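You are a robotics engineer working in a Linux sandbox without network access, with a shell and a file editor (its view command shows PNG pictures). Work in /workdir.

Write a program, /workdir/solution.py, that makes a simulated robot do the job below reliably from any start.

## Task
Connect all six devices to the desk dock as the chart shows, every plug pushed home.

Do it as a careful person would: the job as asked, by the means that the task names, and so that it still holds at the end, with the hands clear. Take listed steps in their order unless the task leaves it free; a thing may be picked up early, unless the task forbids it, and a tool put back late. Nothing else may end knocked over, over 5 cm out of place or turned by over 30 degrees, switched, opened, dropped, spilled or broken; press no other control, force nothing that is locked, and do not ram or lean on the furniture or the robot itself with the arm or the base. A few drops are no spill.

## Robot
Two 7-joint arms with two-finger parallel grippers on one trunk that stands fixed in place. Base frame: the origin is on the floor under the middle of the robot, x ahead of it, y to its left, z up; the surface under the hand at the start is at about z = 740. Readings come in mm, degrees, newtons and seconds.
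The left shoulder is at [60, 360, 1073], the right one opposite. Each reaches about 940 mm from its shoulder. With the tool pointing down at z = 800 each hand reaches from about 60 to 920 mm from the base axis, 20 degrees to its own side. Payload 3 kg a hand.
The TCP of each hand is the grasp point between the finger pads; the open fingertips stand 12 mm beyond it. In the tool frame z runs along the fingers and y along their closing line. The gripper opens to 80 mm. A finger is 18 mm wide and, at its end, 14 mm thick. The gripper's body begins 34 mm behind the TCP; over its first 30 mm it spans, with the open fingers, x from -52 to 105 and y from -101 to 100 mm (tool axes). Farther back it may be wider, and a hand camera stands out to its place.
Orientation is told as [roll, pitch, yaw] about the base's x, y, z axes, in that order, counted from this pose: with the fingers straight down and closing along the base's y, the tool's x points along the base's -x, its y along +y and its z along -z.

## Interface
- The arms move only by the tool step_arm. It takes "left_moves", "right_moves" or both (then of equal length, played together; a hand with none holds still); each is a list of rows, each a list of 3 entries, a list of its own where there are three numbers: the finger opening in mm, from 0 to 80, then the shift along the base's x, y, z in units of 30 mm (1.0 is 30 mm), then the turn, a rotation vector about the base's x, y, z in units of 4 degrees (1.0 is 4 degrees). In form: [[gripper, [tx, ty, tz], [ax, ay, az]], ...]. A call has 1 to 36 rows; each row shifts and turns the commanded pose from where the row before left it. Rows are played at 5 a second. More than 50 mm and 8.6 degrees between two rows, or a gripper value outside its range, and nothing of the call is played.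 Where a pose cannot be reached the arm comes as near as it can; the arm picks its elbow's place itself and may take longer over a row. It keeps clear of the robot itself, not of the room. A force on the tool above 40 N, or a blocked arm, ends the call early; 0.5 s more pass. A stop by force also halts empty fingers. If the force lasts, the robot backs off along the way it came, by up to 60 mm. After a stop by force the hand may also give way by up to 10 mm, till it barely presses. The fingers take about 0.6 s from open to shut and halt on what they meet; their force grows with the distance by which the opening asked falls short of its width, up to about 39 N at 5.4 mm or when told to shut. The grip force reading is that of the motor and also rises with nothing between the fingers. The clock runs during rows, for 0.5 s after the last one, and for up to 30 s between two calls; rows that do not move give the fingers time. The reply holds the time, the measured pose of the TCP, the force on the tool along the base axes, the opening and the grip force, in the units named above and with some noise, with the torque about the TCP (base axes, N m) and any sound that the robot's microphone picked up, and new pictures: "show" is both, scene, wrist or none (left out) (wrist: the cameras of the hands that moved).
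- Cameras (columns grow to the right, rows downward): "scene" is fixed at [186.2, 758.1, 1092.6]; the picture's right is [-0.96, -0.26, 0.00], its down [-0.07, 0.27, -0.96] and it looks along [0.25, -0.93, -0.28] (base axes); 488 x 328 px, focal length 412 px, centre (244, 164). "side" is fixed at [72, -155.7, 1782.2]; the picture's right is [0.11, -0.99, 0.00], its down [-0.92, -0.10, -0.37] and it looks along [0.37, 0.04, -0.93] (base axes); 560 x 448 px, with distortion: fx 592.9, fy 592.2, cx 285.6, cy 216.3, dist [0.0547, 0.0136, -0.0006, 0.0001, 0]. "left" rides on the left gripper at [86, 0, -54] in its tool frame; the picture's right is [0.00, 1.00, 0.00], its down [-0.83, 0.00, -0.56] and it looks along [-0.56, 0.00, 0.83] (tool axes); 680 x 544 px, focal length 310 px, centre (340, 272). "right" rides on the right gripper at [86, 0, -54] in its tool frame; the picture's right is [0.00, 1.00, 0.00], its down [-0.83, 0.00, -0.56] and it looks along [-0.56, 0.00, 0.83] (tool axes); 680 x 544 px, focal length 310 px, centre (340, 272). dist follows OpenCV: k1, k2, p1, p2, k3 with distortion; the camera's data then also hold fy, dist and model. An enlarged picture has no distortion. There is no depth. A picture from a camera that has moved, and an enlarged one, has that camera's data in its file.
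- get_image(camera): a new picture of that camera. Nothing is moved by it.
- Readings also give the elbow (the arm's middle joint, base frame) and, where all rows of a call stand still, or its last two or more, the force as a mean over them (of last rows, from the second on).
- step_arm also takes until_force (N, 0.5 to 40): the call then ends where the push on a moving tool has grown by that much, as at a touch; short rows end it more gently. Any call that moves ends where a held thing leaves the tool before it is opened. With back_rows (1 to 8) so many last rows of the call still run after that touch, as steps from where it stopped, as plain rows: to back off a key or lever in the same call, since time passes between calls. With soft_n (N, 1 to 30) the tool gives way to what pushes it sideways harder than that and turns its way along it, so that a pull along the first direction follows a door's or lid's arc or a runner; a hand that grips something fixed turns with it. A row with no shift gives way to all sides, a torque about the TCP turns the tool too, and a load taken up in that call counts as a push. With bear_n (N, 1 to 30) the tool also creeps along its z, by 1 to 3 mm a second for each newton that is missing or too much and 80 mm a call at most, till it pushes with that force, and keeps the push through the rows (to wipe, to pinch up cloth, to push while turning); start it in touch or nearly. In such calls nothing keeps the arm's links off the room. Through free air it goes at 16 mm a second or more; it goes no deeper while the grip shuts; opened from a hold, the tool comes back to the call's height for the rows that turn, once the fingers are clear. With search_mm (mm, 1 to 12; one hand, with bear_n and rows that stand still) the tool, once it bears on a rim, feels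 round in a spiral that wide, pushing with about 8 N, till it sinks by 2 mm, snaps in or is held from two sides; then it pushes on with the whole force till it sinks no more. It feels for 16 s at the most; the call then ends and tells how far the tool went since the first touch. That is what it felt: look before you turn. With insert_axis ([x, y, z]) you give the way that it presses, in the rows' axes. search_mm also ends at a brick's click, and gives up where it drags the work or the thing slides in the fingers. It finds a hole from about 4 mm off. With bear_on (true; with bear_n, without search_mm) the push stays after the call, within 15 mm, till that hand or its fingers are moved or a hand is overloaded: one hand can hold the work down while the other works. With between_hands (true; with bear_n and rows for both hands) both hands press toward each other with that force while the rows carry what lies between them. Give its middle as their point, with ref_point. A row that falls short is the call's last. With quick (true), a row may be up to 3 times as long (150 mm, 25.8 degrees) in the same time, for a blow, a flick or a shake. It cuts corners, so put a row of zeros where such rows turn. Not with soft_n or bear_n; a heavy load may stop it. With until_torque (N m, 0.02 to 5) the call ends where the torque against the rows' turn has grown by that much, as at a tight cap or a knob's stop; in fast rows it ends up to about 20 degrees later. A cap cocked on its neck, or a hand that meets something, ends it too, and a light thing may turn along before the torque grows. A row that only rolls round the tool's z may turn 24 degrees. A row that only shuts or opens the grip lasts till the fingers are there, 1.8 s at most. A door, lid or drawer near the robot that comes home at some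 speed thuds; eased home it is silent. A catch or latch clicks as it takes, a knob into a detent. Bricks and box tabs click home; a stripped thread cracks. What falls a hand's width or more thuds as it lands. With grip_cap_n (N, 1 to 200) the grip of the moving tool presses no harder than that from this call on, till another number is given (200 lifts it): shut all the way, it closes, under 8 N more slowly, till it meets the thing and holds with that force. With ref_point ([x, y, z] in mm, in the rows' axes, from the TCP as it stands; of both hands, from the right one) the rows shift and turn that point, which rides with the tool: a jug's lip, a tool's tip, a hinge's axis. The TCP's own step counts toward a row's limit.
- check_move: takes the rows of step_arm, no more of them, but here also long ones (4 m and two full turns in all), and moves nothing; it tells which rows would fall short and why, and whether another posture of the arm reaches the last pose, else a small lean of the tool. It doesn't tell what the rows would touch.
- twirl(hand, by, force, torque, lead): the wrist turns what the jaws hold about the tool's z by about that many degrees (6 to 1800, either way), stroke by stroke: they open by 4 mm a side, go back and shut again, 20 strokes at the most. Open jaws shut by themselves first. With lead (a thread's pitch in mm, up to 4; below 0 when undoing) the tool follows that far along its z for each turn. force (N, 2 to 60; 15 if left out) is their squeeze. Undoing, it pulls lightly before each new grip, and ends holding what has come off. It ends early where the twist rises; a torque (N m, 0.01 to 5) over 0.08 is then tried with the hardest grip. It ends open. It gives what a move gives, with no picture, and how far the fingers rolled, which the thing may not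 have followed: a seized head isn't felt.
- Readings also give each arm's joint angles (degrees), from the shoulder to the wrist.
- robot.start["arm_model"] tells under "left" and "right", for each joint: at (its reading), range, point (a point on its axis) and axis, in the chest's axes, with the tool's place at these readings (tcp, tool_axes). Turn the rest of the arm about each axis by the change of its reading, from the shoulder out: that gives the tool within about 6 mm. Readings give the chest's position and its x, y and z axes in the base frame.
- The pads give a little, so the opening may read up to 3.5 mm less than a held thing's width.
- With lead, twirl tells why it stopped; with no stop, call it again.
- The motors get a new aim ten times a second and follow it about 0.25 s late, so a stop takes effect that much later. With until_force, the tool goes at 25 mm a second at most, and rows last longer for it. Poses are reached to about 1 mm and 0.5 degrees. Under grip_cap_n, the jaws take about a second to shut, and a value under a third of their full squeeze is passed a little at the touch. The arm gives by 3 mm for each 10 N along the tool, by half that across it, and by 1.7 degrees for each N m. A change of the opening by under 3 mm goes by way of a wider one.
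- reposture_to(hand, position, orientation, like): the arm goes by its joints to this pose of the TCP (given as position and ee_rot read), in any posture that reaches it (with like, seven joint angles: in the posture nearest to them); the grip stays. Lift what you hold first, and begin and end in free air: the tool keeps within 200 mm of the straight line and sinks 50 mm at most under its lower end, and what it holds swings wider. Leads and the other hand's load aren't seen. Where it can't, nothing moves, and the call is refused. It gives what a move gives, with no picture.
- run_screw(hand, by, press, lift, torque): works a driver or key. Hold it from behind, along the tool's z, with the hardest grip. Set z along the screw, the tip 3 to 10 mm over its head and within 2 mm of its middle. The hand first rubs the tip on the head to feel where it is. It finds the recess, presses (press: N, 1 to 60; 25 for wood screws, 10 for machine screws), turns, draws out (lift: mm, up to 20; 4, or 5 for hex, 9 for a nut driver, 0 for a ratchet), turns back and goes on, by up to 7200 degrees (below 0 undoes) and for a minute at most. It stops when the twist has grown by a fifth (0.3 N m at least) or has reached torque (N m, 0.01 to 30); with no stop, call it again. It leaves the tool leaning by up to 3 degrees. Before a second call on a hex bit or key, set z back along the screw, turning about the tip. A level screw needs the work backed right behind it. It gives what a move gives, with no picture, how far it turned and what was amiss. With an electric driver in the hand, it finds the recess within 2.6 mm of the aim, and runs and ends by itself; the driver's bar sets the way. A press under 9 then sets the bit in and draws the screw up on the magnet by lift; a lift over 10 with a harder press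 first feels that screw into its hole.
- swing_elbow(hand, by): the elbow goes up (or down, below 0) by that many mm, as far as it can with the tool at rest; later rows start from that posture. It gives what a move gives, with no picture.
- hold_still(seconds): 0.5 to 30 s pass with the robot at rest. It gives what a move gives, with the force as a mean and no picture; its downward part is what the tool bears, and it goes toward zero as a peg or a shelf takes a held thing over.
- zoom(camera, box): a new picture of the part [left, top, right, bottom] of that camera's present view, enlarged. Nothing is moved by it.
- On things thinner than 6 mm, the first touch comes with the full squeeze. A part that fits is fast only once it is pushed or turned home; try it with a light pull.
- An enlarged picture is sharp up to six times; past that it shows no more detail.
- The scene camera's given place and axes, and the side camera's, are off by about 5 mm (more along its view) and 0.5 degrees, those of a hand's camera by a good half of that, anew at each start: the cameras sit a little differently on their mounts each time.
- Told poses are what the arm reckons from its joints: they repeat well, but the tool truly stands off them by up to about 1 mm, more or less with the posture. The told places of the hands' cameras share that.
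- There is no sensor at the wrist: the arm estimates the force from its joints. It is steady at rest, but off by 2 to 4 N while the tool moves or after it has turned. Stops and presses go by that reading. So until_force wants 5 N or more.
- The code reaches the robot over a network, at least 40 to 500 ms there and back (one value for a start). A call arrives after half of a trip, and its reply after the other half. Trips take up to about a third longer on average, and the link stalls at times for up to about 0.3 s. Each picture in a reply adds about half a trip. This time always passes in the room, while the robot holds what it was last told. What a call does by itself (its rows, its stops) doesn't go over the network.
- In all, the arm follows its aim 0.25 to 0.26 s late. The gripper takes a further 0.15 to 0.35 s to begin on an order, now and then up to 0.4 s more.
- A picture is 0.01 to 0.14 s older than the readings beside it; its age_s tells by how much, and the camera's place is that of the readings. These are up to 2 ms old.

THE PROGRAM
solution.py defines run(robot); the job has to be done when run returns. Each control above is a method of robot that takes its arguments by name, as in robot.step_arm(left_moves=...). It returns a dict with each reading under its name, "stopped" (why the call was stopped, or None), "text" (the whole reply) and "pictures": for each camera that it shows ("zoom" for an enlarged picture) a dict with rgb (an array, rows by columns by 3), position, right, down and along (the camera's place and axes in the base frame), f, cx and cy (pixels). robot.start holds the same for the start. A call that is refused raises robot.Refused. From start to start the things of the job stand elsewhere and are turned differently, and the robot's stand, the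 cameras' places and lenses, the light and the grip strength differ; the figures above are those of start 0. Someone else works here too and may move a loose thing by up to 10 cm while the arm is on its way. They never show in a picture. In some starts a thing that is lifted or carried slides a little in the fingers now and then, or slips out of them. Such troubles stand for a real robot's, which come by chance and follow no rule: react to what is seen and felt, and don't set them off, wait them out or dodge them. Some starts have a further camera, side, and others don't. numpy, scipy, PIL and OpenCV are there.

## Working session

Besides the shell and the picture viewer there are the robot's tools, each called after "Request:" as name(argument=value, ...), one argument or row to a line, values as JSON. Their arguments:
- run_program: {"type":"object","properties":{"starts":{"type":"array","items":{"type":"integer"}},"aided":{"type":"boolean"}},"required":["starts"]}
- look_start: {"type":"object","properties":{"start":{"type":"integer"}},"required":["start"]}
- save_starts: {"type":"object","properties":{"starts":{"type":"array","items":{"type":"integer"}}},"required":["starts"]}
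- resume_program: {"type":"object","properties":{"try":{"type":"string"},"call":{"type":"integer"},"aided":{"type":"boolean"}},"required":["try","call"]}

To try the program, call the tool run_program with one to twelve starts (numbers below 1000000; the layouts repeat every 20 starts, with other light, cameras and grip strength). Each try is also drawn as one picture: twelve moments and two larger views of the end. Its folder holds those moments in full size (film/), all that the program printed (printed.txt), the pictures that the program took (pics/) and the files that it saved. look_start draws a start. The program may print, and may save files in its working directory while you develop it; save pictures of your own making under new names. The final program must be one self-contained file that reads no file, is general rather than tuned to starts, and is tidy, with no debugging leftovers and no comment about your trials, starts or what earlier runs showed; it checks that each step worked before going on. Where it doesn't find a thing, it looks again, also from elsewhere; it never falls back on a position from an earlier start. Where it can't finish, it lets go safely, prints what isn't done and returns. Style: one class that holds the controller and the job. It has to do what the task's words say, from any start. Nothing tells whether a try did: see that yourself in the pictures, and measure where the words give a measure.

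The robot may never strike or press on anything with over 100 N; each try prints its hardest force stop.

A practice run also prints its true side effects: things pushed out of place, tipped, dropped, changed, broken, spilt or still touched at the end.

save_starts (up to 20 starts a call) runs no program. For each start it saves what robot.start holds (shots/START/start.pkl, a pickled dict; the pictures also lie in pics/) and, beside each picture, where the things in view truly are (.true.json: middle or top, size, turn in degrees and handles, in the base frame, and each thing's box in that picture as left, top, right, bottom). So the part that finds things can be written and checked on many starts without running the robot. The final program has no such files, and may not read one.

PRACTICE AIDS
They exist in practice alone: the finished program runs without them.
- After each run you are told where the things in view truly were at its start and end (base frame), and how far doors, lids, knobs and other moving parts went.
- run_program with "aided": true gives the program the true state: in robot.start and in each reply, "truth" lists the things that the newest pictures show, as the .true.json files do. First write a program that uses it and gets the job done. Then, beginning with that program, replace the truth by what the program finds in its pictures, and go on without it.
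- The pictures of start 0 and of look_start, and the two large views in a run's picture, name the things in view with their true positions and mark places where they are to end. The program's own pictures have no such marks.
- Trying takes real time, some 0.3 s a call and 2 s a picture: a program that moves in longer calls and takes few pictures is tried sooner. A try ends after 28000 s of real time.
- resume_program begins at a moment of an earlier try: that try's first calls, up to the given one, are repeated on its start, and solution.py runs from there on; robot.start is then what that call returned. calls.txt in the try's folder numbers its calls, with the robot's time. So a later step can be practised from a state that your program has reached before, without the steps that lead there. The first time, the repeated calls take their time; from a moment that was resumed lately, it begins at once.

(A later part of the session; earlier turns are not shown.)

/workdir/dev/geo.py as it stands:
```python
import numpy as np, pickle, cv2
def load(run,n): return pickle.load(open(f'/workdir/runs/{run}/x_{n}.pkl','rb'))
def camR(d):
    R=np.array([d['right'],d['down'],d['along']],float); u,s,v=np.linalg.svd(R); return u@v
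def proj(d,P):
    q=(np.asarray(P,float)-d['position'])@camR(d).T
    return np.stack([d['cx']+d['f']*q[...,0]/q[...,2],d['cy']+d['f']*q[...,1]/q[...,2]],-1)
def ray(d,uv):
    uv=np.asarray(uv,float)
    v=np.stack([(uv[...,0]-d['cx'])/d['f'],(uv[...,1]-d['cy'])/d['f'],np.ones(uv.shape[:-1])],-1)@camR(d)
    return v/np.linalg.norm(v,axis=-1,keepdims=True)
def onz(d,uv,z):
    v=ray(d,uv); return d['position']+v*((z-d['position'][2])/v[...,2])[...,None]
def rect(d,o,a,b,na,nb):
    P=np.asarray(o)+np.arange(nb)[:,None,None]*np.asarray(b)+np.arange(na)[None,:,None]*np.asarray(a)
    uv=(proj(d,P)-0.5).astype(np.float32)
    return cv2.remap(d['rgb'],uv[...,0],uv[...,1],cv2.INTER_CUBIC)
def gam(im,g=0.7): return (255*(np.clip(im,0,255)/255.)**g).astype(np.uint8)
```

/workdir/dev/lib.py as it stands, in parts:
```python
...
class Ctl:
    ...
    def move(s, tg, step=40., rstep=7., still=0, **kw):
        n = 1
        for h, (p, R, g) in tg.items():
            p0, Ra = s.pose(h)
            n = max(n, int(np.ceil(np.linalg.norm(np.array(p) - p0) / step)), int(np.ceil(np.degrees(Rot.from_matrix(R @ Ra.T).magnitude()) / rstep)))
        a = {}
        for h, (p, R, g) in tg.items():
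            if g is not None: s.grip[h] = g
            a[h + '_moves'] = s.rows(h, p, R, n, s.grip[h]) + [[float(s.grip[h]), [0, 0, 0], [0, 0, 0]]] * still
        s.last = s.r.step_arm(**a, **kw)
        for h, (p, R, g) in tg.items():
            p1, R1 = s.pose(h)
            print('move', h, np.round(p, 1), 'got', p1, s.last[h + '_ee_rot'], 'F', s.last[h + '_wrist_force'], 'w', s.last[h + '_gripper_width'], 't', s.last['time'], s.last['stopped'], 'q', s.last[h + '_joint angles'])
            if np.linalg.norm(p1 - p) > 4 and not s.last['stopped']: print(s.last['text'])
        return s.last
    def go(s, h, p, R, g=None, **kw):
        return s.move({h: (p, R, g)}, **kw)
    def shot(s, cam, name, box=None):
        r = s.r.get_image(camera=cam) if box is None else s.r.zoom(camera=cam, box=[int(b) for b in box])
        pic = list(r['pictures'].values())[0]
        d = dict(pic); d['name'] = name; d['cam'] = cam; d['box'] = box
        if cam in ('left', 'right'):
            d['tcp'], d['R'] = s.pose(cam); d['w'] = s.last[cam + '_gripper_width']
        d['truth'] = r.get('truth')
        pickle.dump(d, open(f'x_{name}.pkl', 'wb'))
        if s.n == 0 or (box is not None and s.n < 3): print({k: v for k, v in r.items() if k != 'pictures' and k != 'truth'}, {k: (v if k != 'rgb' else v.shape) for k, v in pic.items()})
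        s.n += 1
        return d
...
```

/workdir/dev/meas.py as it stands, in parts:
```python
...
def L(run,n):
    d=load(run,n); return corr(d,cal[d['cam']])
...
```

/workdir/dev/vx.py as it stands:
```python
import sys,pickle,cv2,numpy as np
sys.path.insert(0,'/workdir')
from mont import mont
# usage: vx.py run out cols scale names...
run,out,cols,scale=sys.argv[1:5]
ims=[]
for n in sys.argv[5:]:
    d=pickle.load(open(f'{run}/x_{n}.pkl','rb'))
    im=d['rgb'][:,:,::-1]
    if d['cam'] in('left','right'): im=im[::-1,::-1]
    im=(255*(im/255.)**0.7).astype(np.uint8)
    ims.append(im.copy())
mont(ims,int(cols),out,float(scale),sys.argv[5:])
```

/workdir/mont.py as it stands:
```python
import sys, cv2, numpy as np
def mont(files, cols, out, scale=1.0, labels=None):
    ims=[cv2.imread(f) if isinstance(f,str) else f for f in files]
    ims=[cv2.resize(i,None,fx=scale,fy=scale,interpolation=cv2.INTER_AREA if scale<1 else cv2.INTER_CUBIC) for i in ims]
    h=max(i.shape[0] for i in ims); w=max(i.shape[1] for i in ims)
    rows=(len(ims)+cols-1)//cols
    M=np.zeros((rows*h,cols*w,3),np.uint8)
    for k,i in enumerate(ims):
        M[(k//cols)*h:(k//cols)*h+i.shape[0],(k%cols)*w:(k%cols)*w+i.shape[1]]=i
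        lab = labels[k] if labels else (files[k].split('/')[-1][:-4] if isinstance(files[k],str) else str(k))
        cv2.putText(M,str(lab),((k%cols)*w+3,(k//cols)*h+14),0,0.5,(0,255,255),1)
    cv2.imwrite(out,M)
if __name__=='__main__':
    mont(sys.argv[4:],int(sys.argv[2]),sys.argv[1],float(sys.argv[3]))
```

```bash
cd /workdir; sed -i 's/if np.linalg.norm(p1 - p) > 4 and not s.last\[.stopped.\]: print(s.last\[.text.\])/if s.extra(): print("   ", s.extra())/; s/(.time., .left_., .right_., .chest.)/("time", "left_", "right_", "chest", "left joints", "right joints", "stops so")/' dev/lib.py; grep -v "^left_\|^right_\|^chest\|^time\|^left joints\|^stops" runs/006_start1/printed.txt | sed 's/"left joints allow[^"]*"//' | cut -c1-260; python3 dev/vx.py runs/006_start1 v/a.png 3 0.8 pre grip lift far near in side after side2
```

```text
move left [406.5 335.2 860. ] got [406.2 335.7 859.4] [-0.3, 0.0, 2.7] F [1.7, -0.5, 1.8] w 33.6 t 2.0 None q [6.9, -6.6, -3.2, 165.8, -0.3, 20.7, 6.7]
every row is in reach
move left [406.5 335.2 800. ] got [407.4 334.4 800.4] [0.1, -30.1, 3.2] F [0.9, -1.4, 1.9] w 33.6 t 6.2 None q [-77.8, -46.6, 113.3, 160.4, 142.0, 29.3, -87.6]
move left [406.5 335.2 764. ] got [406.7 335.6 764. ] [0.1, -29.9, 3.2] F [0.9, -1.6, 2.1] w 33.6 t 7.3 None q [-82.7, -53.4, 121.2, 158.0, 148.2, 33.9, -88.1]
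move left [406.5 335.2 764. ] got [405.9 335.3 764. ] [0.1, -29.9, 2.7] F [1.1, -2.5, 2.0] w 33.6 t 8.3 None q [-82.9, -52.8, 121.1, 158.1, 148.4, 33.9, -89.2]
move left [406.5 335.2 764. ] got [406.7 335.1 764.1] [0.1, -29.9, 3.2] F [0.1, -0.6, 1.8] w 33.6 t 9.4 None q [-83.1, -52.8, 121.2, 157.9, 148.3, 33.5, -88.7]
move left [406.5 335.2 764. ] got [406.7 335.2 764.1] [-0.4, -30.1, 3.0] F [0.2, -0.3, 1.1] w 33.6 t 10.4 None q [-83.0, -52.9, 121.0, 158.2, 148.6, 34.5, -89.3]
move left [406.5 335.2 764. ] got [406.7 335.1 764.1] [0.1, -29.9, 3.2] F [-0.8, -0.6, 1.1] w 33.6 t 11.4 None q [-83.0, -52.8, 121.2, 157.9, 148.3, 33.5, -88.7]
{'stopped': None, 'text': '3.02 times; it has an f, cx and cy of its own', '3.02 times; it has an f, cx and cy of its own': ''} {'position': array([305.8, 330.3, 768.7]), 'right': array([-0.0577,  0.9984,  0.0016]), 'down': array([0.4358, 0.0237, 0.8998]), 'al
move left [406.5 335.2 748. ] got [406.5 335.1 755.3] [0.1, -29.9, 3.2] F [1.2, -0.6, 1.5] w 33.6 t 13.8 stopped in row 8 (left hand): the force on the tool passed its limit at 40 N (the readings are from after the stop); the commanded pose is now the measured
[, 'stops so far: 1, the hardest at 40 N', 'stopped in row 8 (left hand): the force on the tool passed its limit at 40 N (the readings are from after the stop); the commanded pose is now the measured one']
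move left [406.5 335.2 757.1] got [406.6 335.2 756.8] [0.1, -29.9, 3.2] F [2.6, -0.1, 2.0] w 33.6 t 14.9 None q [-83.7, -54.2, 122.7, 157.3, 149.5, 34.3, -88.6]
move left [406.5 335.2 757.1] got [406.6 335.3 756.8] [0.1, -29.9, 2.7] F [2.3, 0.4, 1.3] w 33.6 t 15.9 None q [-83.6, -54.3, 122.5, 157.5, 149.4, 34.7, -88.9]
move left [406.5 335.2 757.1] got [406.4 335.  757.7] [-0.4, -30.1, 3.0] F [1.8, 0.1, 0.6] w 33.6 t 16.9 None q [-83.5, -54.2, 122.2, 157.8, 149.6, 35.3, -89.1]
move left [406.5 335.2 757.1] got [406.5 335.1 756.8] [0.1, -29.9, 3.2] F [1.9, 0.1, 0.5] w 33.6 t 18.0 None q [-83.7, -54.3, 122.6, 157.3, 149.5, 34.3, -88.5]
move left [406.5 335.1 756.8] got [406.5 335.1 756.8] [0.1, -29.9, 3.2] F [1.7, -0.2, 1.0] w 15.1 t 19.6 None q [-83.7, -54.3, 122.7, 157.3, 149.5, 34.3, -88.5]
[, 'stops so far: 1, the hardest at 40 N'] 43.0
{'stopped': None, 'text': '5.04 times; it has an f, cx and cy of its own', '5.04 times; it has an f, cx and cy of its own': ''} {'position': array([305.6, 330.1, 761.6]), 'right': array([-0.0576,  0.9984,  0.0015]), 'down': array([0.4356, 0.0237, 0.8999]), 'al
move left [406.5 335.2 780. ] got [406.4 335.2 780.3] [0.0, -30.3, 2.6] F [1.6, -0.6, 0.4] w 15.1 t 20.9 None q [-80.2, -51.0, 117.6, 159.6, 146.0, 33.1, -88.3]
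{'stopped': None, 'text': '5.04 times; it has an f, cx and cy of its own', '5.04 times; it has an f, cx and cy of its own': ''} {'position': array([305.6, 331.2, 784. ]), 'right': array([-0.0468,  0.9989, -0.0014]), 'down': array([0.4294, 0.0214, 0.9028]), 'al
[([443.0, -34.0, 747.0], 4.0, 90), ([421.0, 336.0, 771.0], 3.0, 90)]
move left [472.6 325.7 778.7] got [472.4 325.8 778.8] [-0.2, -29.8, -4.6] F [-1.6, 0.0, 1.0] w 15.1 t 22.6 None q [-88.9, -54.6, 117.1, 150.8, 136.5, 37.7, -89.7]
move left [506.5 322.9 778.7] got [506.7 322.8 778.5] [0.1, -30.3, -4.8] F [0.7, -0.2, 1.0] w 15.1 t 23.8 None q [-93.2, -56.3, 117.9, 145.4, 133.6, 37.0, -87.7]
move left [506.5 322.9 778.7] got [506.5 322.8 778.5] [0.1, -30.2, -4.7] F [0.4, 0.4, 0.6] w 15.1 t 24.9 None q [-93.2, -56.3, 117.9, 145.4, 133.6, 36.9, -87.7]
move left [506.5 322.9 778.7] got [506.6 322.7 778.5] [-0.3, -29.8, -4.6] F [0.3, -0.4, 0.9] w 15.1 t 25.9 None q [-93.4, -56.0, 117.9, 145.4, 132.8, 37.1, -87.3]
move left [506.5 322.9 778.7] got [506.5 323.  779. ] [0.3, -29.9, -4.9] F [-0.9, -0.9, 1.0] w 15.1 t 26.9 None q [-93.2, -56.2, 117.9, 145.3, 132.9, 36.7, -87.3]
move left [506.5 322.9 778.7] got [506.6 323.  779. ] [0.3, -29.9, -4.8] F [-0.4, -0.6, 1.0] w 15.1 t 28.0 None q [-93.2, -56.2, 117.9, 145.3, 132.9, 36.7, -87.3]
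[([443.0, -34.0, 747.0], 3.0, 90), ([521.0, 321.0, 769.0], -4.0, 90)]
move left [510.5 322.5 778.7] got [509.6 322.6 778.6] [-0.2, -30.2, -4.6] F [1.9, 0.0, -0.4] w 15.1 t 29.6 None q [-93.6, -56.4, 117.8, 145.0, 133.1, 37.1, -87.3]
2.0 [, 'stops so far: 1, the hardest at 40 N'] [0.0, 0.25, -0.02]
move left [512.5 322.4 778.7] got [512.8 322.2 778.8] [-0.2, -30.1, -5.1] F [-0.8, 0.4, 0.7] w 15.1 t 30.9 None q [-93.9, -56.6, 117.8, 144.6, 132.6, 37.5, -87.4]
0.0 [, 'stops so far: 1, the hardest at 40 N'] [0.03, -0.19, -0.05]
move left [514.5 322.2 778.7] got [514.5 322.  778.1] [0.3, -29.8, -4.9] F [-1.8, -0.9, -1.4] w 15.1 t 32.1 None q [-94.2, -56.8, 118.1, 144.0, 131.9, 36.7, -86.5]
-2.0 [, 'stops so far: 1, the hardest at 40 N'] [-0.04, 0.06, -0.11]
move left [516.5 322.  778.7] got [516.2 322.4 778.7] [-0.2, -29.9, -4.6] F [-3.7, -0.2, -1.8] w 15.1 t 33.4 None q [-94.4, -56.7, 118.0, 143.9, 131.9, 37.1, -86.5]
-4.0 [, 'stops so far: 1, the hardest at 40 N'] [0.05, -0.01, 0.0]
move left [518.5 321.9 778.7] got [518.3 321.6 778.4] [-0.2, -29.9, -4.6] F [-2.4, 0.1, -2.0] w 15.1 t 34.6 None q [-94.7, -56.8, 118.1, 143.5, 131.6, 37.1, -86.2]
-6.0 [, 'stops so far: 1, the hardest at 40 N'] [0.02, 0.01, 0.09]
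move left [520.5 321.7 778.7] got [520.2 321.  778.6] [0.0, -30.1, -4.9] F [-1.9, -1.1, -5.0] w 15.1 t 35.8 None q [-94.7, -57.1, 118.1, 143.3, 131.8, 37.0, -86.3]
-8.0 [, 'stops so far: 1, the hardest at 40 N'] [0.04, 0.1, -0.08]
move left [522.5 321.5 778.7] got [521.9 321.2 779. ] [0.0, -29.9, -5.0] F [-6.2, -1.9, -3.7] w 15.1 t 37.1 None q [-94.9, -57.1, 118.0, 143.0, 131.3, 37.1, -86.1]
-10.0 [, 'stops so far: 1, the hardest at 40 N'] [0.06, 0.13, -0.07]
move left [524.5 321.4 778.7] got [523.5 320.7 778.1] [0.1, -29.8, -5.0] F [-10.4, -3.2, -3.2] w 15.1 t 38.3 None q [-95.2, -57.3, 118.2, 142.6, 131.0, 37.0, -85.7]
-12.0 [, 'stops so far: 1, the hardest at 40 N'] [0.01, 0.55, -0.22]
move left [526.5 321.2 778.7] got [526.6 321.  778.3] [-0.3, -29.9, -4.3] F [-10.6, -4.6, -4.2] w 15.1 t 39.5 None q [-95.7, -57.4, 118.2, 142.2, 130.9, 37.0, -85.2]
-14.0 [, 'heard: snap', 'stops so far: 1, the hardest at 40 N'] [-0.03, 0.17, -0.07]
move left [528.5 321.1 778.7] got [527.7 320.8 778.6] [0.2, -29.9, -5.1] F [-12.8, -4.8, -5.3] w 15.1 t 40.8 None q [-95.5, -57.7, 118.1, 142.0, 130.6, 37.0, -85.4]
-16.0 [, 'stops so far: 1, the hardest at 40 N'] [-0.08, 0.22, -0.21]
move left [530.4 320.9 778.7] got [528.  320.7 778.2] [0.2, -29.8, -5.1] F [-18.3, -4.6, -4.9] w 15.1 t 42.0 None q [-95.7, -57.7, 118.2, 141.9, 130.4, 37.0, -85.2]
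-18.0 [, 'stops so far: 1, the hardest at 40 N'] [-0.25, 0.32, -0.3]
move left [532.4 320.7 778.7] got [528.6 319.6 778.3] [-0.3, -29.4, -4.5] F [-32.5, -9.2, -4.1] w 15.1 t 43.3 None q [-95.9, -57.4, 118.3, 141.7, 129.6, 37.0, -84.3]
-20.0 [, 'stops so far: 1, the hardest at 40 N'] [-0.08, 0.3, -0.2]
move left [534.4 320.6 778.7] got [528.5 319.9 778.2] [-0.2, -29.7, -4.7] F [-6.7, -0.5, 3.4] w 14.8 t 44.3 stopped in row 2 (left hand): the force on the tool passed its limit at 50 N (the readings are from after the stop); the commanded pose is now the measu
-22.0 [, 'stops so far: 2, the hardest at 50 N', 'stopped in row 2 (left hand): the force on the tool passed its limit at 50 N (the readings are from after the stop); the commanded pose is now the measured one'] [0.11, 0.08, -0.01]
[([443.0, -34.0, 747.0], 3.0, 90), ([543.0, 318.0, 768.0], -5.0, 89)]
move right [470 -20 860] got [469.9 -20.5 859.4] [-0.1, -9.9, 70.1] F [-0.1, -7.0, 0.3] w 80.0 t 47.9 None q [20.3, 16.7, 18.0, 136.9, 0.6, 18.9, -33.3]
move left [528.6 319.8 778.2] got [529.7 320.1 778.5] [0.1, -30.1, -4.8] F [0.4, -0.7, 1.3] w 29.9 t 50.2 None q [-95.8, -57.6, 118.4, 141.7, 130.9, 36.6, -85.3]
[, 'stops so far: 2, the hardest at 50 N']
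move left [509.7 320.1 828.5] got [509.2 319.7 827.5] [-0.1, -29.7, -4.7] F [-1.7, -0.1, -0.2] w 29.9 t 51.4 None q [-88.2, -49.0, 110.3, 147.9, 123.0, 33.3, -83.2]
[([443.0, -34.0, 747.0], 3.0, 90), ([543.0, 318.0, 768.0], -4.0, 89)]
```

View /workdir/v/a.png

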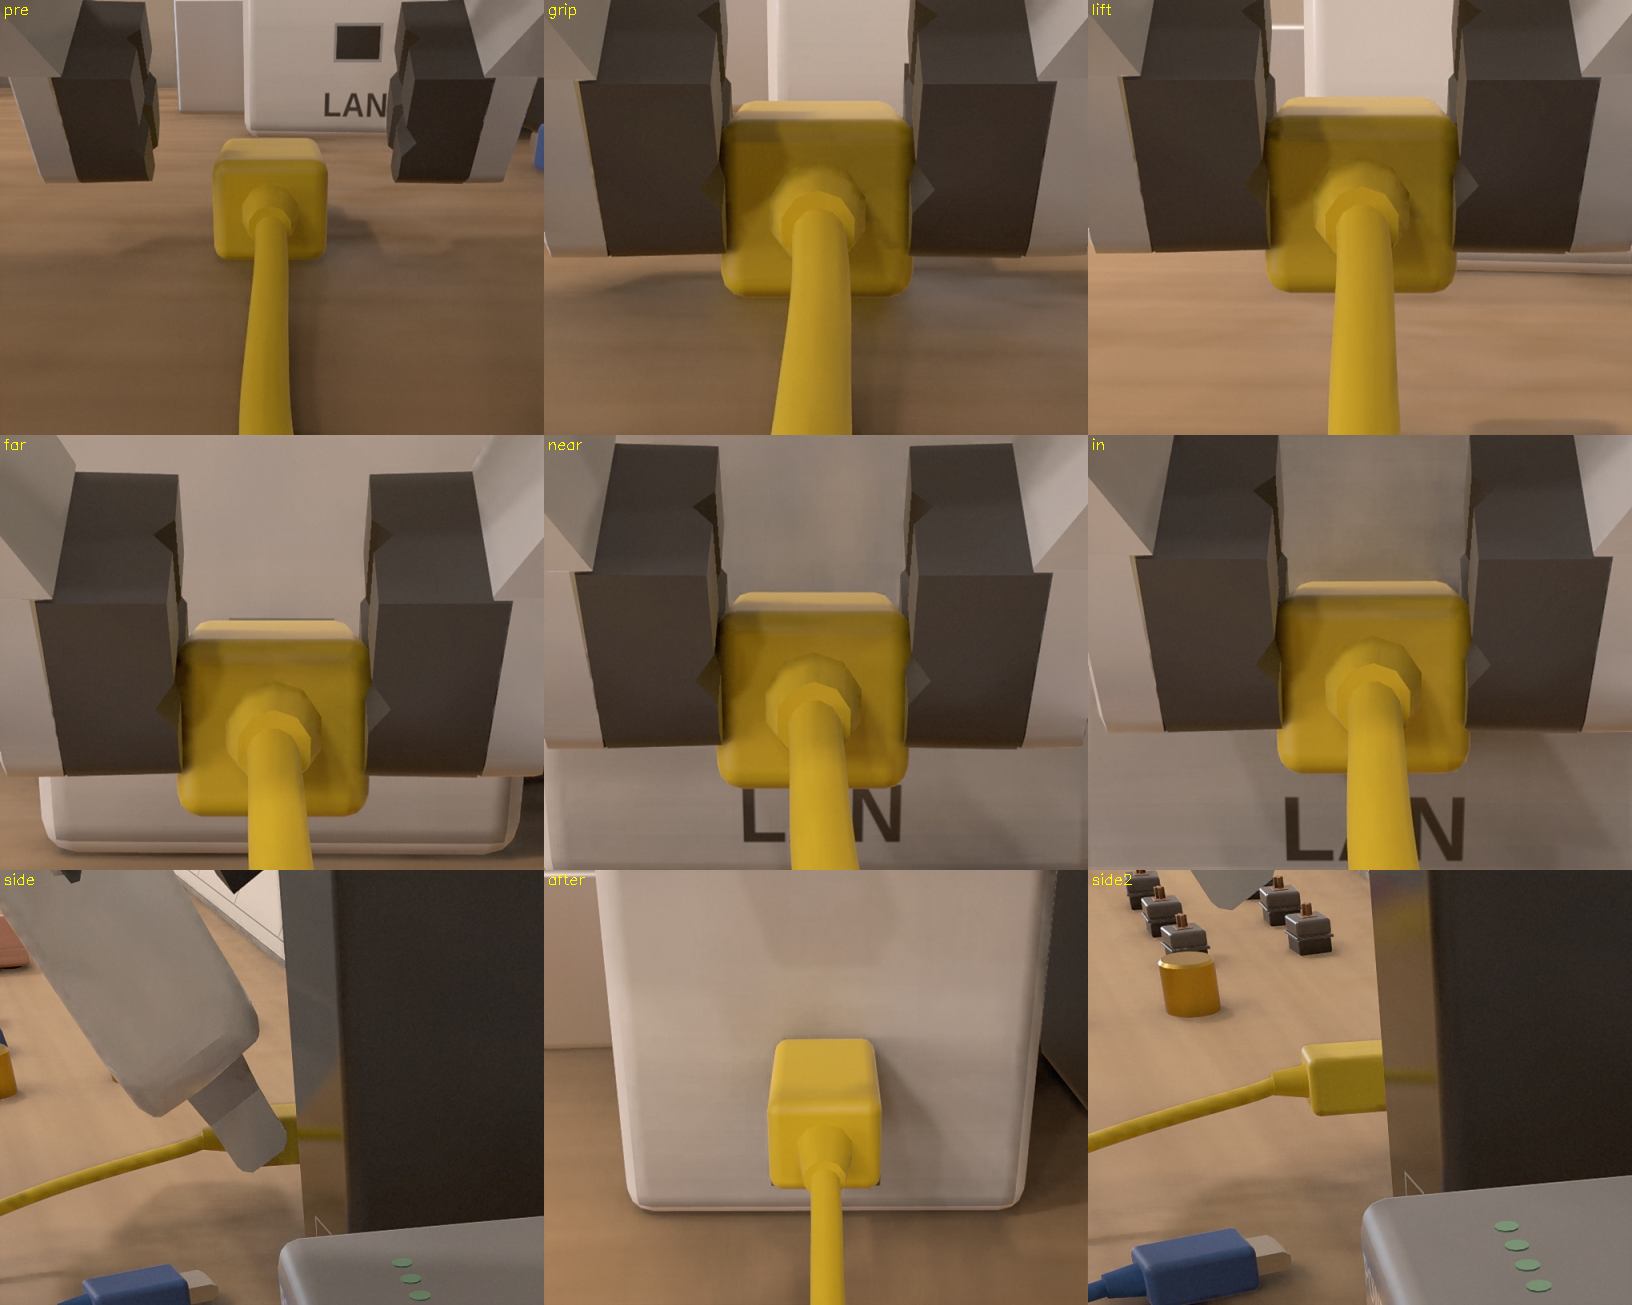

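```bash
cd /workdir; cat > dev/kin.py <<'EOF'
import numpy as np, pickle
from scipy.spatial.transform import Rotation as Rot
from scipy.optimize import least_squares
R0=np.diag([-1.,1,-1])
def rpy(r,p,y): return Rot.from_euler('xyz',[r,p,y],degrees=True).as_matrix()@R0
st=pickle.load(open('/workdir/shots/0/start.pkl','rb'))
def fk(h,q,full=False):
    m=st['arm_model'][h]; R=np.eye(3); t=np.zeros(3); pts=[]
    for a,p,d in zip(m['axis'],m['point'],np.array(q)-m['at']):
        p=np.array(p); pts.append(R@p+t+[0,0,1073]); Ri=Rot.from_rotvec(np.array(a)/np.linalg.norm(a)*d,degrees=True).as_matrix()
        t=t+R@(p-Ri@p); R=R@Ri
    out=R@m['tcp']+t+[0,0,1073], R@np.array(m['tool_axes']).T
    return out+(pts,) if full else out
def ik(h,P,R,q0,w=0.01):
    rg=np.array(st['arm_model'][h]['range'])
    def f(q):
        p,r=fk(h,q); return np.r_[p-P,Rot.from_matrix(r@R.T).as_rotvec(degrees=True)*3,(q-q0)*w]
    s=least_squares(f,np.clip(q0,rg[:,0]+1,rg[:,1]-1),bounds=(rg[:,0],rg[:,1]))
    return s.x,np.linalg.norm(s.fun[:6])
if __name__=='__main__':
    np.set_printoptions(suppress=True,precision=0)
    print(fk('left',[-83.7,-54.3,122.7,157.3,149.5,34.3,-88.5])[0])
    for x in (360,400,450,500,550,650):
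        for y in (400,300,150,0,-100):
            o=[]
            for th in (-15,-30):
                q,e=ik('left',np.array([x,y,756.]),rpy(0,th,0),np.array([(360-y)/10,25,0,150,0,-20,0.]))
                o.append(f'{q} e{e:.0f}')
            print(x,y,*o)
EOF
python3 dev/kin.py; python3 -c "
from mont import mont
import glob
f=sorted(glob.glob('runs/006_start1/film/*'));mont([f[2],f[4],f[8]],3,'v/a.png')"
```

```text
[406. 335. 756.]
360 400 [-16.  25.   6. 173.  -1. -33. -10.] e1 [-42.  26.  25. 174.  -0. -33. -22.] e41
360 300 [ 13.  25.   3. 173.  10. -33.   7.] e0 [ 56.  29. -32. 173.   0. -33.  31.] e38
360 150 [ 50.  25.  -1. 161.  34. -19.  15.] e0 [ 94.  42. -41. 165.   1. -33.  63.] e2
360 0 [ 86.  32. -26. 144.  21.  -0.  43.] e0 [ 64.  41.   8. 131.  85. -33. -18.] e0
360 -100 [ 89.  38. -27. 129.  12.  10.  57.] e0 [ 76.  51.  -3. 100. 125. -33. -57.] e0
400 400 [ -8.  25.  -1. 168.  -6. -27.  -3.] e0 [-31.  27.  18. 169.  -0. -33. -16.] e33
400 300 [ 13.  25.   1. 167.   9. -27.   5.] e0 [ 43.  29. -25. 168.   0. -33.  24.] e31
400 150 [ 50.  26.  -7. 157.  29. -15.  16.] e0 [ 77.  38. -30. 160.  12. -33.  44.] e0
400 0 [ 79.  33. -25. 140.  18.   1.  41.] e0 [ 58.  42.   9. 127.  85. -33. -25.] e0
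400 -100 [ 83.  40. -25. 125.  11.  12.  54.] e0 [ 71.  53.  -2.  95. 126. -33. -64.] e0
450 400 [ -9.  25.   0. 160.  -6. -21.  -3.] e0 [-22.  29.  13. 162.  -0. -33. -13.] e22
450 300 [ 13.  25.  -1. 160.   8. -20.   4.] e0 [ 32.  31. -18. 161.   0. -33.  18.] e21
450 150 [ 48.  28. -12. 151.  22. -11.  17.] e0 [ 51.  35.  -8. 152.  31. -33.  15.] e0
450 0 [ 71.  35. -23. 134.  14.   4.  40.] e0 [ 89.  45. -32. 136.  34. -10.  33.] e0
450 -100 [ 76.  42. -23. 119.   9.  14.  51.] e0 [ 97.  52. -39. 122.  20.   4.  53.] e0
500 400 [ -9.  27.   2. 152.  -4. -14.  -3.] e0 [-17.  33.   9. 155.  -0. -33. -10.] e11
500 300 [ 13.  27.  -3. 152.   7. -14.   4.] e0 [ 25.  33. -14. 154.   0. -33.  15.] e10
500 150 [ 45.  31. -13. 143.  15.  -6.  19.] e0 [ 44.  37.  -6. 145.  33. -29.   7.] e0
500 0 [ 64.  38. -21. 127.  11.   7.  38.] e0 [ 82.  47. -32. 130.  29.  -8.  33.] e0
500 -100 [ 69.  45. -21. 112.   8.  17.  48.] e0 [ 89.  53. -37. 116.  17.   5.  51.] e0
550 400 [ -8.  30.   2. 144.  -3.  -9.  -3.] e0 [-13.  36.   7. 147.  -1. -33.  -8.] e0
550 300 [ 12.  30.  -4. 143.   5.  -8.   5.] e0 [ 12.  36.  -1. 147.   9. -33.   2.] e0
550 150 [ 40.  34. -13. 135.  10.  -1.  20.] e0 [ 44.  39. -11. 138.  28. -23.   9.] e0
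550 0 [ 57.  41. -18. 120.   8.  10.  36.] e0 [ 75.  49. -31. 123.  23.  -5.  33.] e0
550 -100 [ 63.  48. -19. 104.   7.  20.  45.] e0 [ 81.  55. -35. 109.  14.   6.  49.] e0
650 400 [ -7.  37.   2. 125.  -1.   3.  -4.] e0 [ -8.  41.   2. 130.  -4. -21.  -2.] e0
650 300 [ 10.  38.  -3. 125.   2.   3.   5.] e0 [ 12.  41.  -4. 129.   6. -20.   3.] e0
650 150 [ 31.  41. -10. 117.   5.   8.  19.] e0 [ 41.  45. -16. 122.  17. -13.  14.] e0
650 0 [ 46.  49. -14. 101.   5.  19.  33.] e0 [ 61.  54. -28. 107.  14.   1.  35.] e0
650 -100 [ 51.  58. -15.  83.   5.  29.  41.] e0 [ 65.  61. -30.  91.   8.  13.  47.] e0
```

View /workdir/v/a.png

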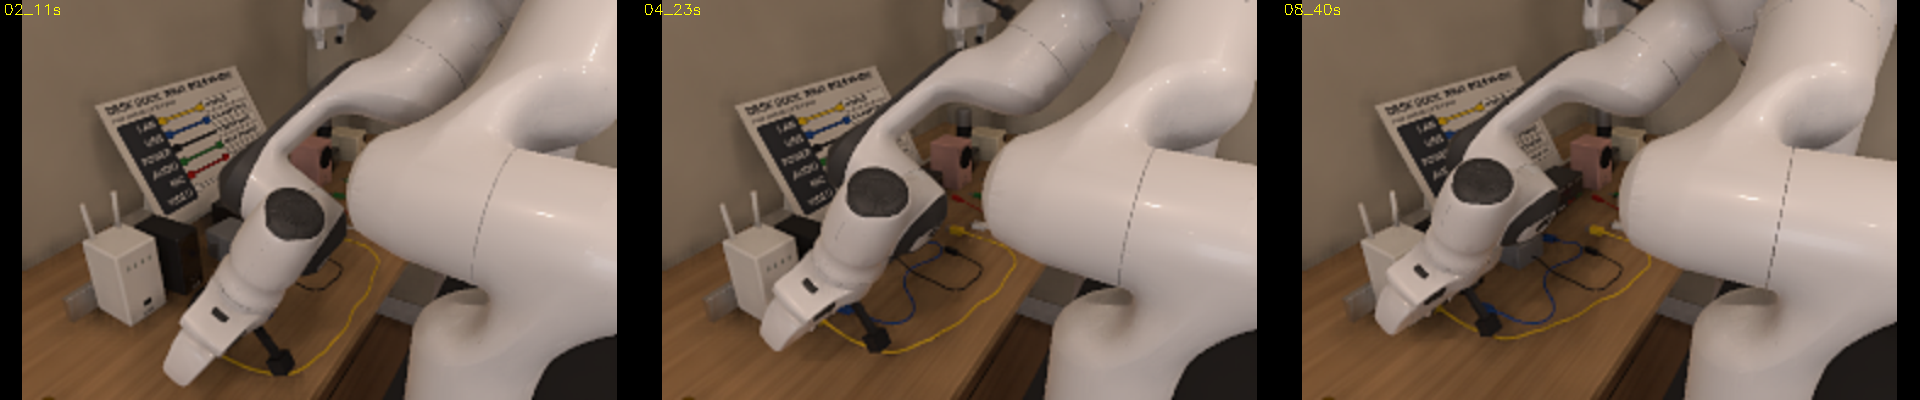

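```bash
cd /workdir; python3 - <<'EOF'
import sys; sys.path.insert(0,'/workdir/dev')
from meas import *
d=L('002_start1','ovR'); print('desk back right corner',onz(d,np.array([63.,422]),740))
d=L('002_start1','ov2R'); print('desk front',onz(d,np.array([340.,544-428]),740), 'wall foot?',onz(d,np.array([680-500.,544-460]),0))
from kin import *
np.set_printoptions(suppress=True,precision=0,linewidth=200)
def fam(h,P,R):
    # sweep of postures by the elbow's y
    out=[]
    rg=np.array(st['arm_model'][h]['range'])
    for ey in np.arange(-300,301,75):
        y0=360 if h=='left' else -360
        best=None
        for s5 in (-90,0,90):
            def f(q):
                p,r,pts=fk(h,q,True); return np.r_[p-P,Rot.from_matrix(r@R.T).as_rotvec(degrees=True)*3,(pts[3][1]-y0-ey)*.1,q[2]*.005]
            s=least_squares(f,[-ey/4*(1 if h=='left' else -1),35,0,150,s5,10,0],bounds=(rg[:,0],rg[:,1]))
            if best is None or s.cost<best.cost: best=s
        if np.linalg.norm(best.fun[:6])<1: print('   ',fk(h,best.x,True)[2][3],best.x)
for h,P in (('left',[400,340,756]),('left',[540,320,778]),('right',[430,-290,756]),('right',[540,-250,778])):
    print(h,P); fam(h,np.array(P,float),rpy(0,-30,0))
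EOF
```

```text
desk back right corner [ 845.73517532 -668.08169664  740.        ]
desk front [ 249.78439082 -248.15117426  740.        ] wall foot? [-1.50472910e+02 -7.29251150e+02  1.13686838e-13]
left [400, 340, 756]
    [  79.   60. 1201.] [100.  59. -58. 160. 149.  40. -87.]
    [ 162.  135. 1287.] [  81.   39.  -54.  157.  156.   29. -115.]
    [ 202.  204. 1322.] [  64.   29.  -45.  155.  164.   24. -136.]
    [ 179.  585. 1277.] [ -78.   42.   56.  159. -151.   35.  115.]
    [ 111.  660. 1192.] [ -94.   61.   59.  162. -148.   47.   92.]
left [540, 320, 778]
    [ 145.   60. 1170.] [ 88.  66. -64. 141. 129.  39. -73.]
    [ 287.  285. 1295.] [ 26.  33. -22. 151. -12. -32.  22.]
    [ 297.  358. 1298.] [ -4.  32.  13. 150.  18. -33. -13.]
    [ 178.  660. 1125.] [ -82.   75.   67.  143. -132.   53.   77.]
right [430, -290, 756]
    [ 162. -660. 1153.] [ -85.   69.   62.  158. -144.   56.   92.]
    [ 216. -585. 1251.] [ -70.   48.   59.  155. -143.   42.  111.]
    [ 163. -135. 1286.] [  80.   39.  -49.  149.  158.   21. -114.]
    [  71.  -60. 1202.] [101.  58. -57. 153. 145.  33. -80.]
right [540, -250, 778]
    [ 196. -652. 1020.] [ -79.   95.   71.  144. -137.   72.   74.]
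    [ 258. -585. 1203.] [ -63.   59.   64.  140. -127.   46.   96.]
    [ 286. -285. 1297.] [ 17.  32.   3. 148.  23. -30.  -4.]
    [ 246. -210. 1295.] [  48.   34.  -27.  126.  163.    3. -134.]
    [ 121.  -60. 1187.] [ 92.  62. -60. 137. 126.  30. -66.]
```

```bash
cd /workdir; python3 - <<'EOF'
s=open('dev/lib.py').read()
s=s.replace("        if s.n == 0 or (box is not None and s.n < 3): print","        if False: print")
s=s.replace("            print('move', h,","            if not getattr(s,'quiet',0) or np.linalg.norm(p1 - p) > 4: print('move', h,")
open('dev/lib.py','w').write(s)
EOF
cat > dev/e6.py <<'EOF'
def run(robot):
    c = Ctl(robot); c.quiet = 1
    Y = {'left': 220, 'right': -320}
    def both(x, z, th):
        c.move({h: ([x, Y[h], z], rpy(0, th, 0), 80) for h in Y}, still=2)
    both(590, 1040, 20)
    for h in Y: c.shot(h, 'top' + h[0])
    both(430, 980, 0)
    for h in Y: c.shot(h, 'ov' + h[0])
    both(400, 900, 30)
    for h in Y:
        c.shot(h, 'fa' + h[0], [20, 328, 290, 544]); c.shot(h, 'fb' + h[0], [390, 328, 660, 544])
    both(440, 930, -12)
    for h in Y:
        c.shot(h, 'za' + h[0], [30, 150, 370, 422]); c.shot(h, 'zb' + h[0], [310, 150, 650, 422])
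    c.go('left', [440, -40, 930], rpy(0, -12, 0), still=2)
    c.shot('left', 'dock', [140, 130, 540, 450])
EOF
cat dev/lib.py dev/e6.py > solution.py
```

```text
(no output)
```

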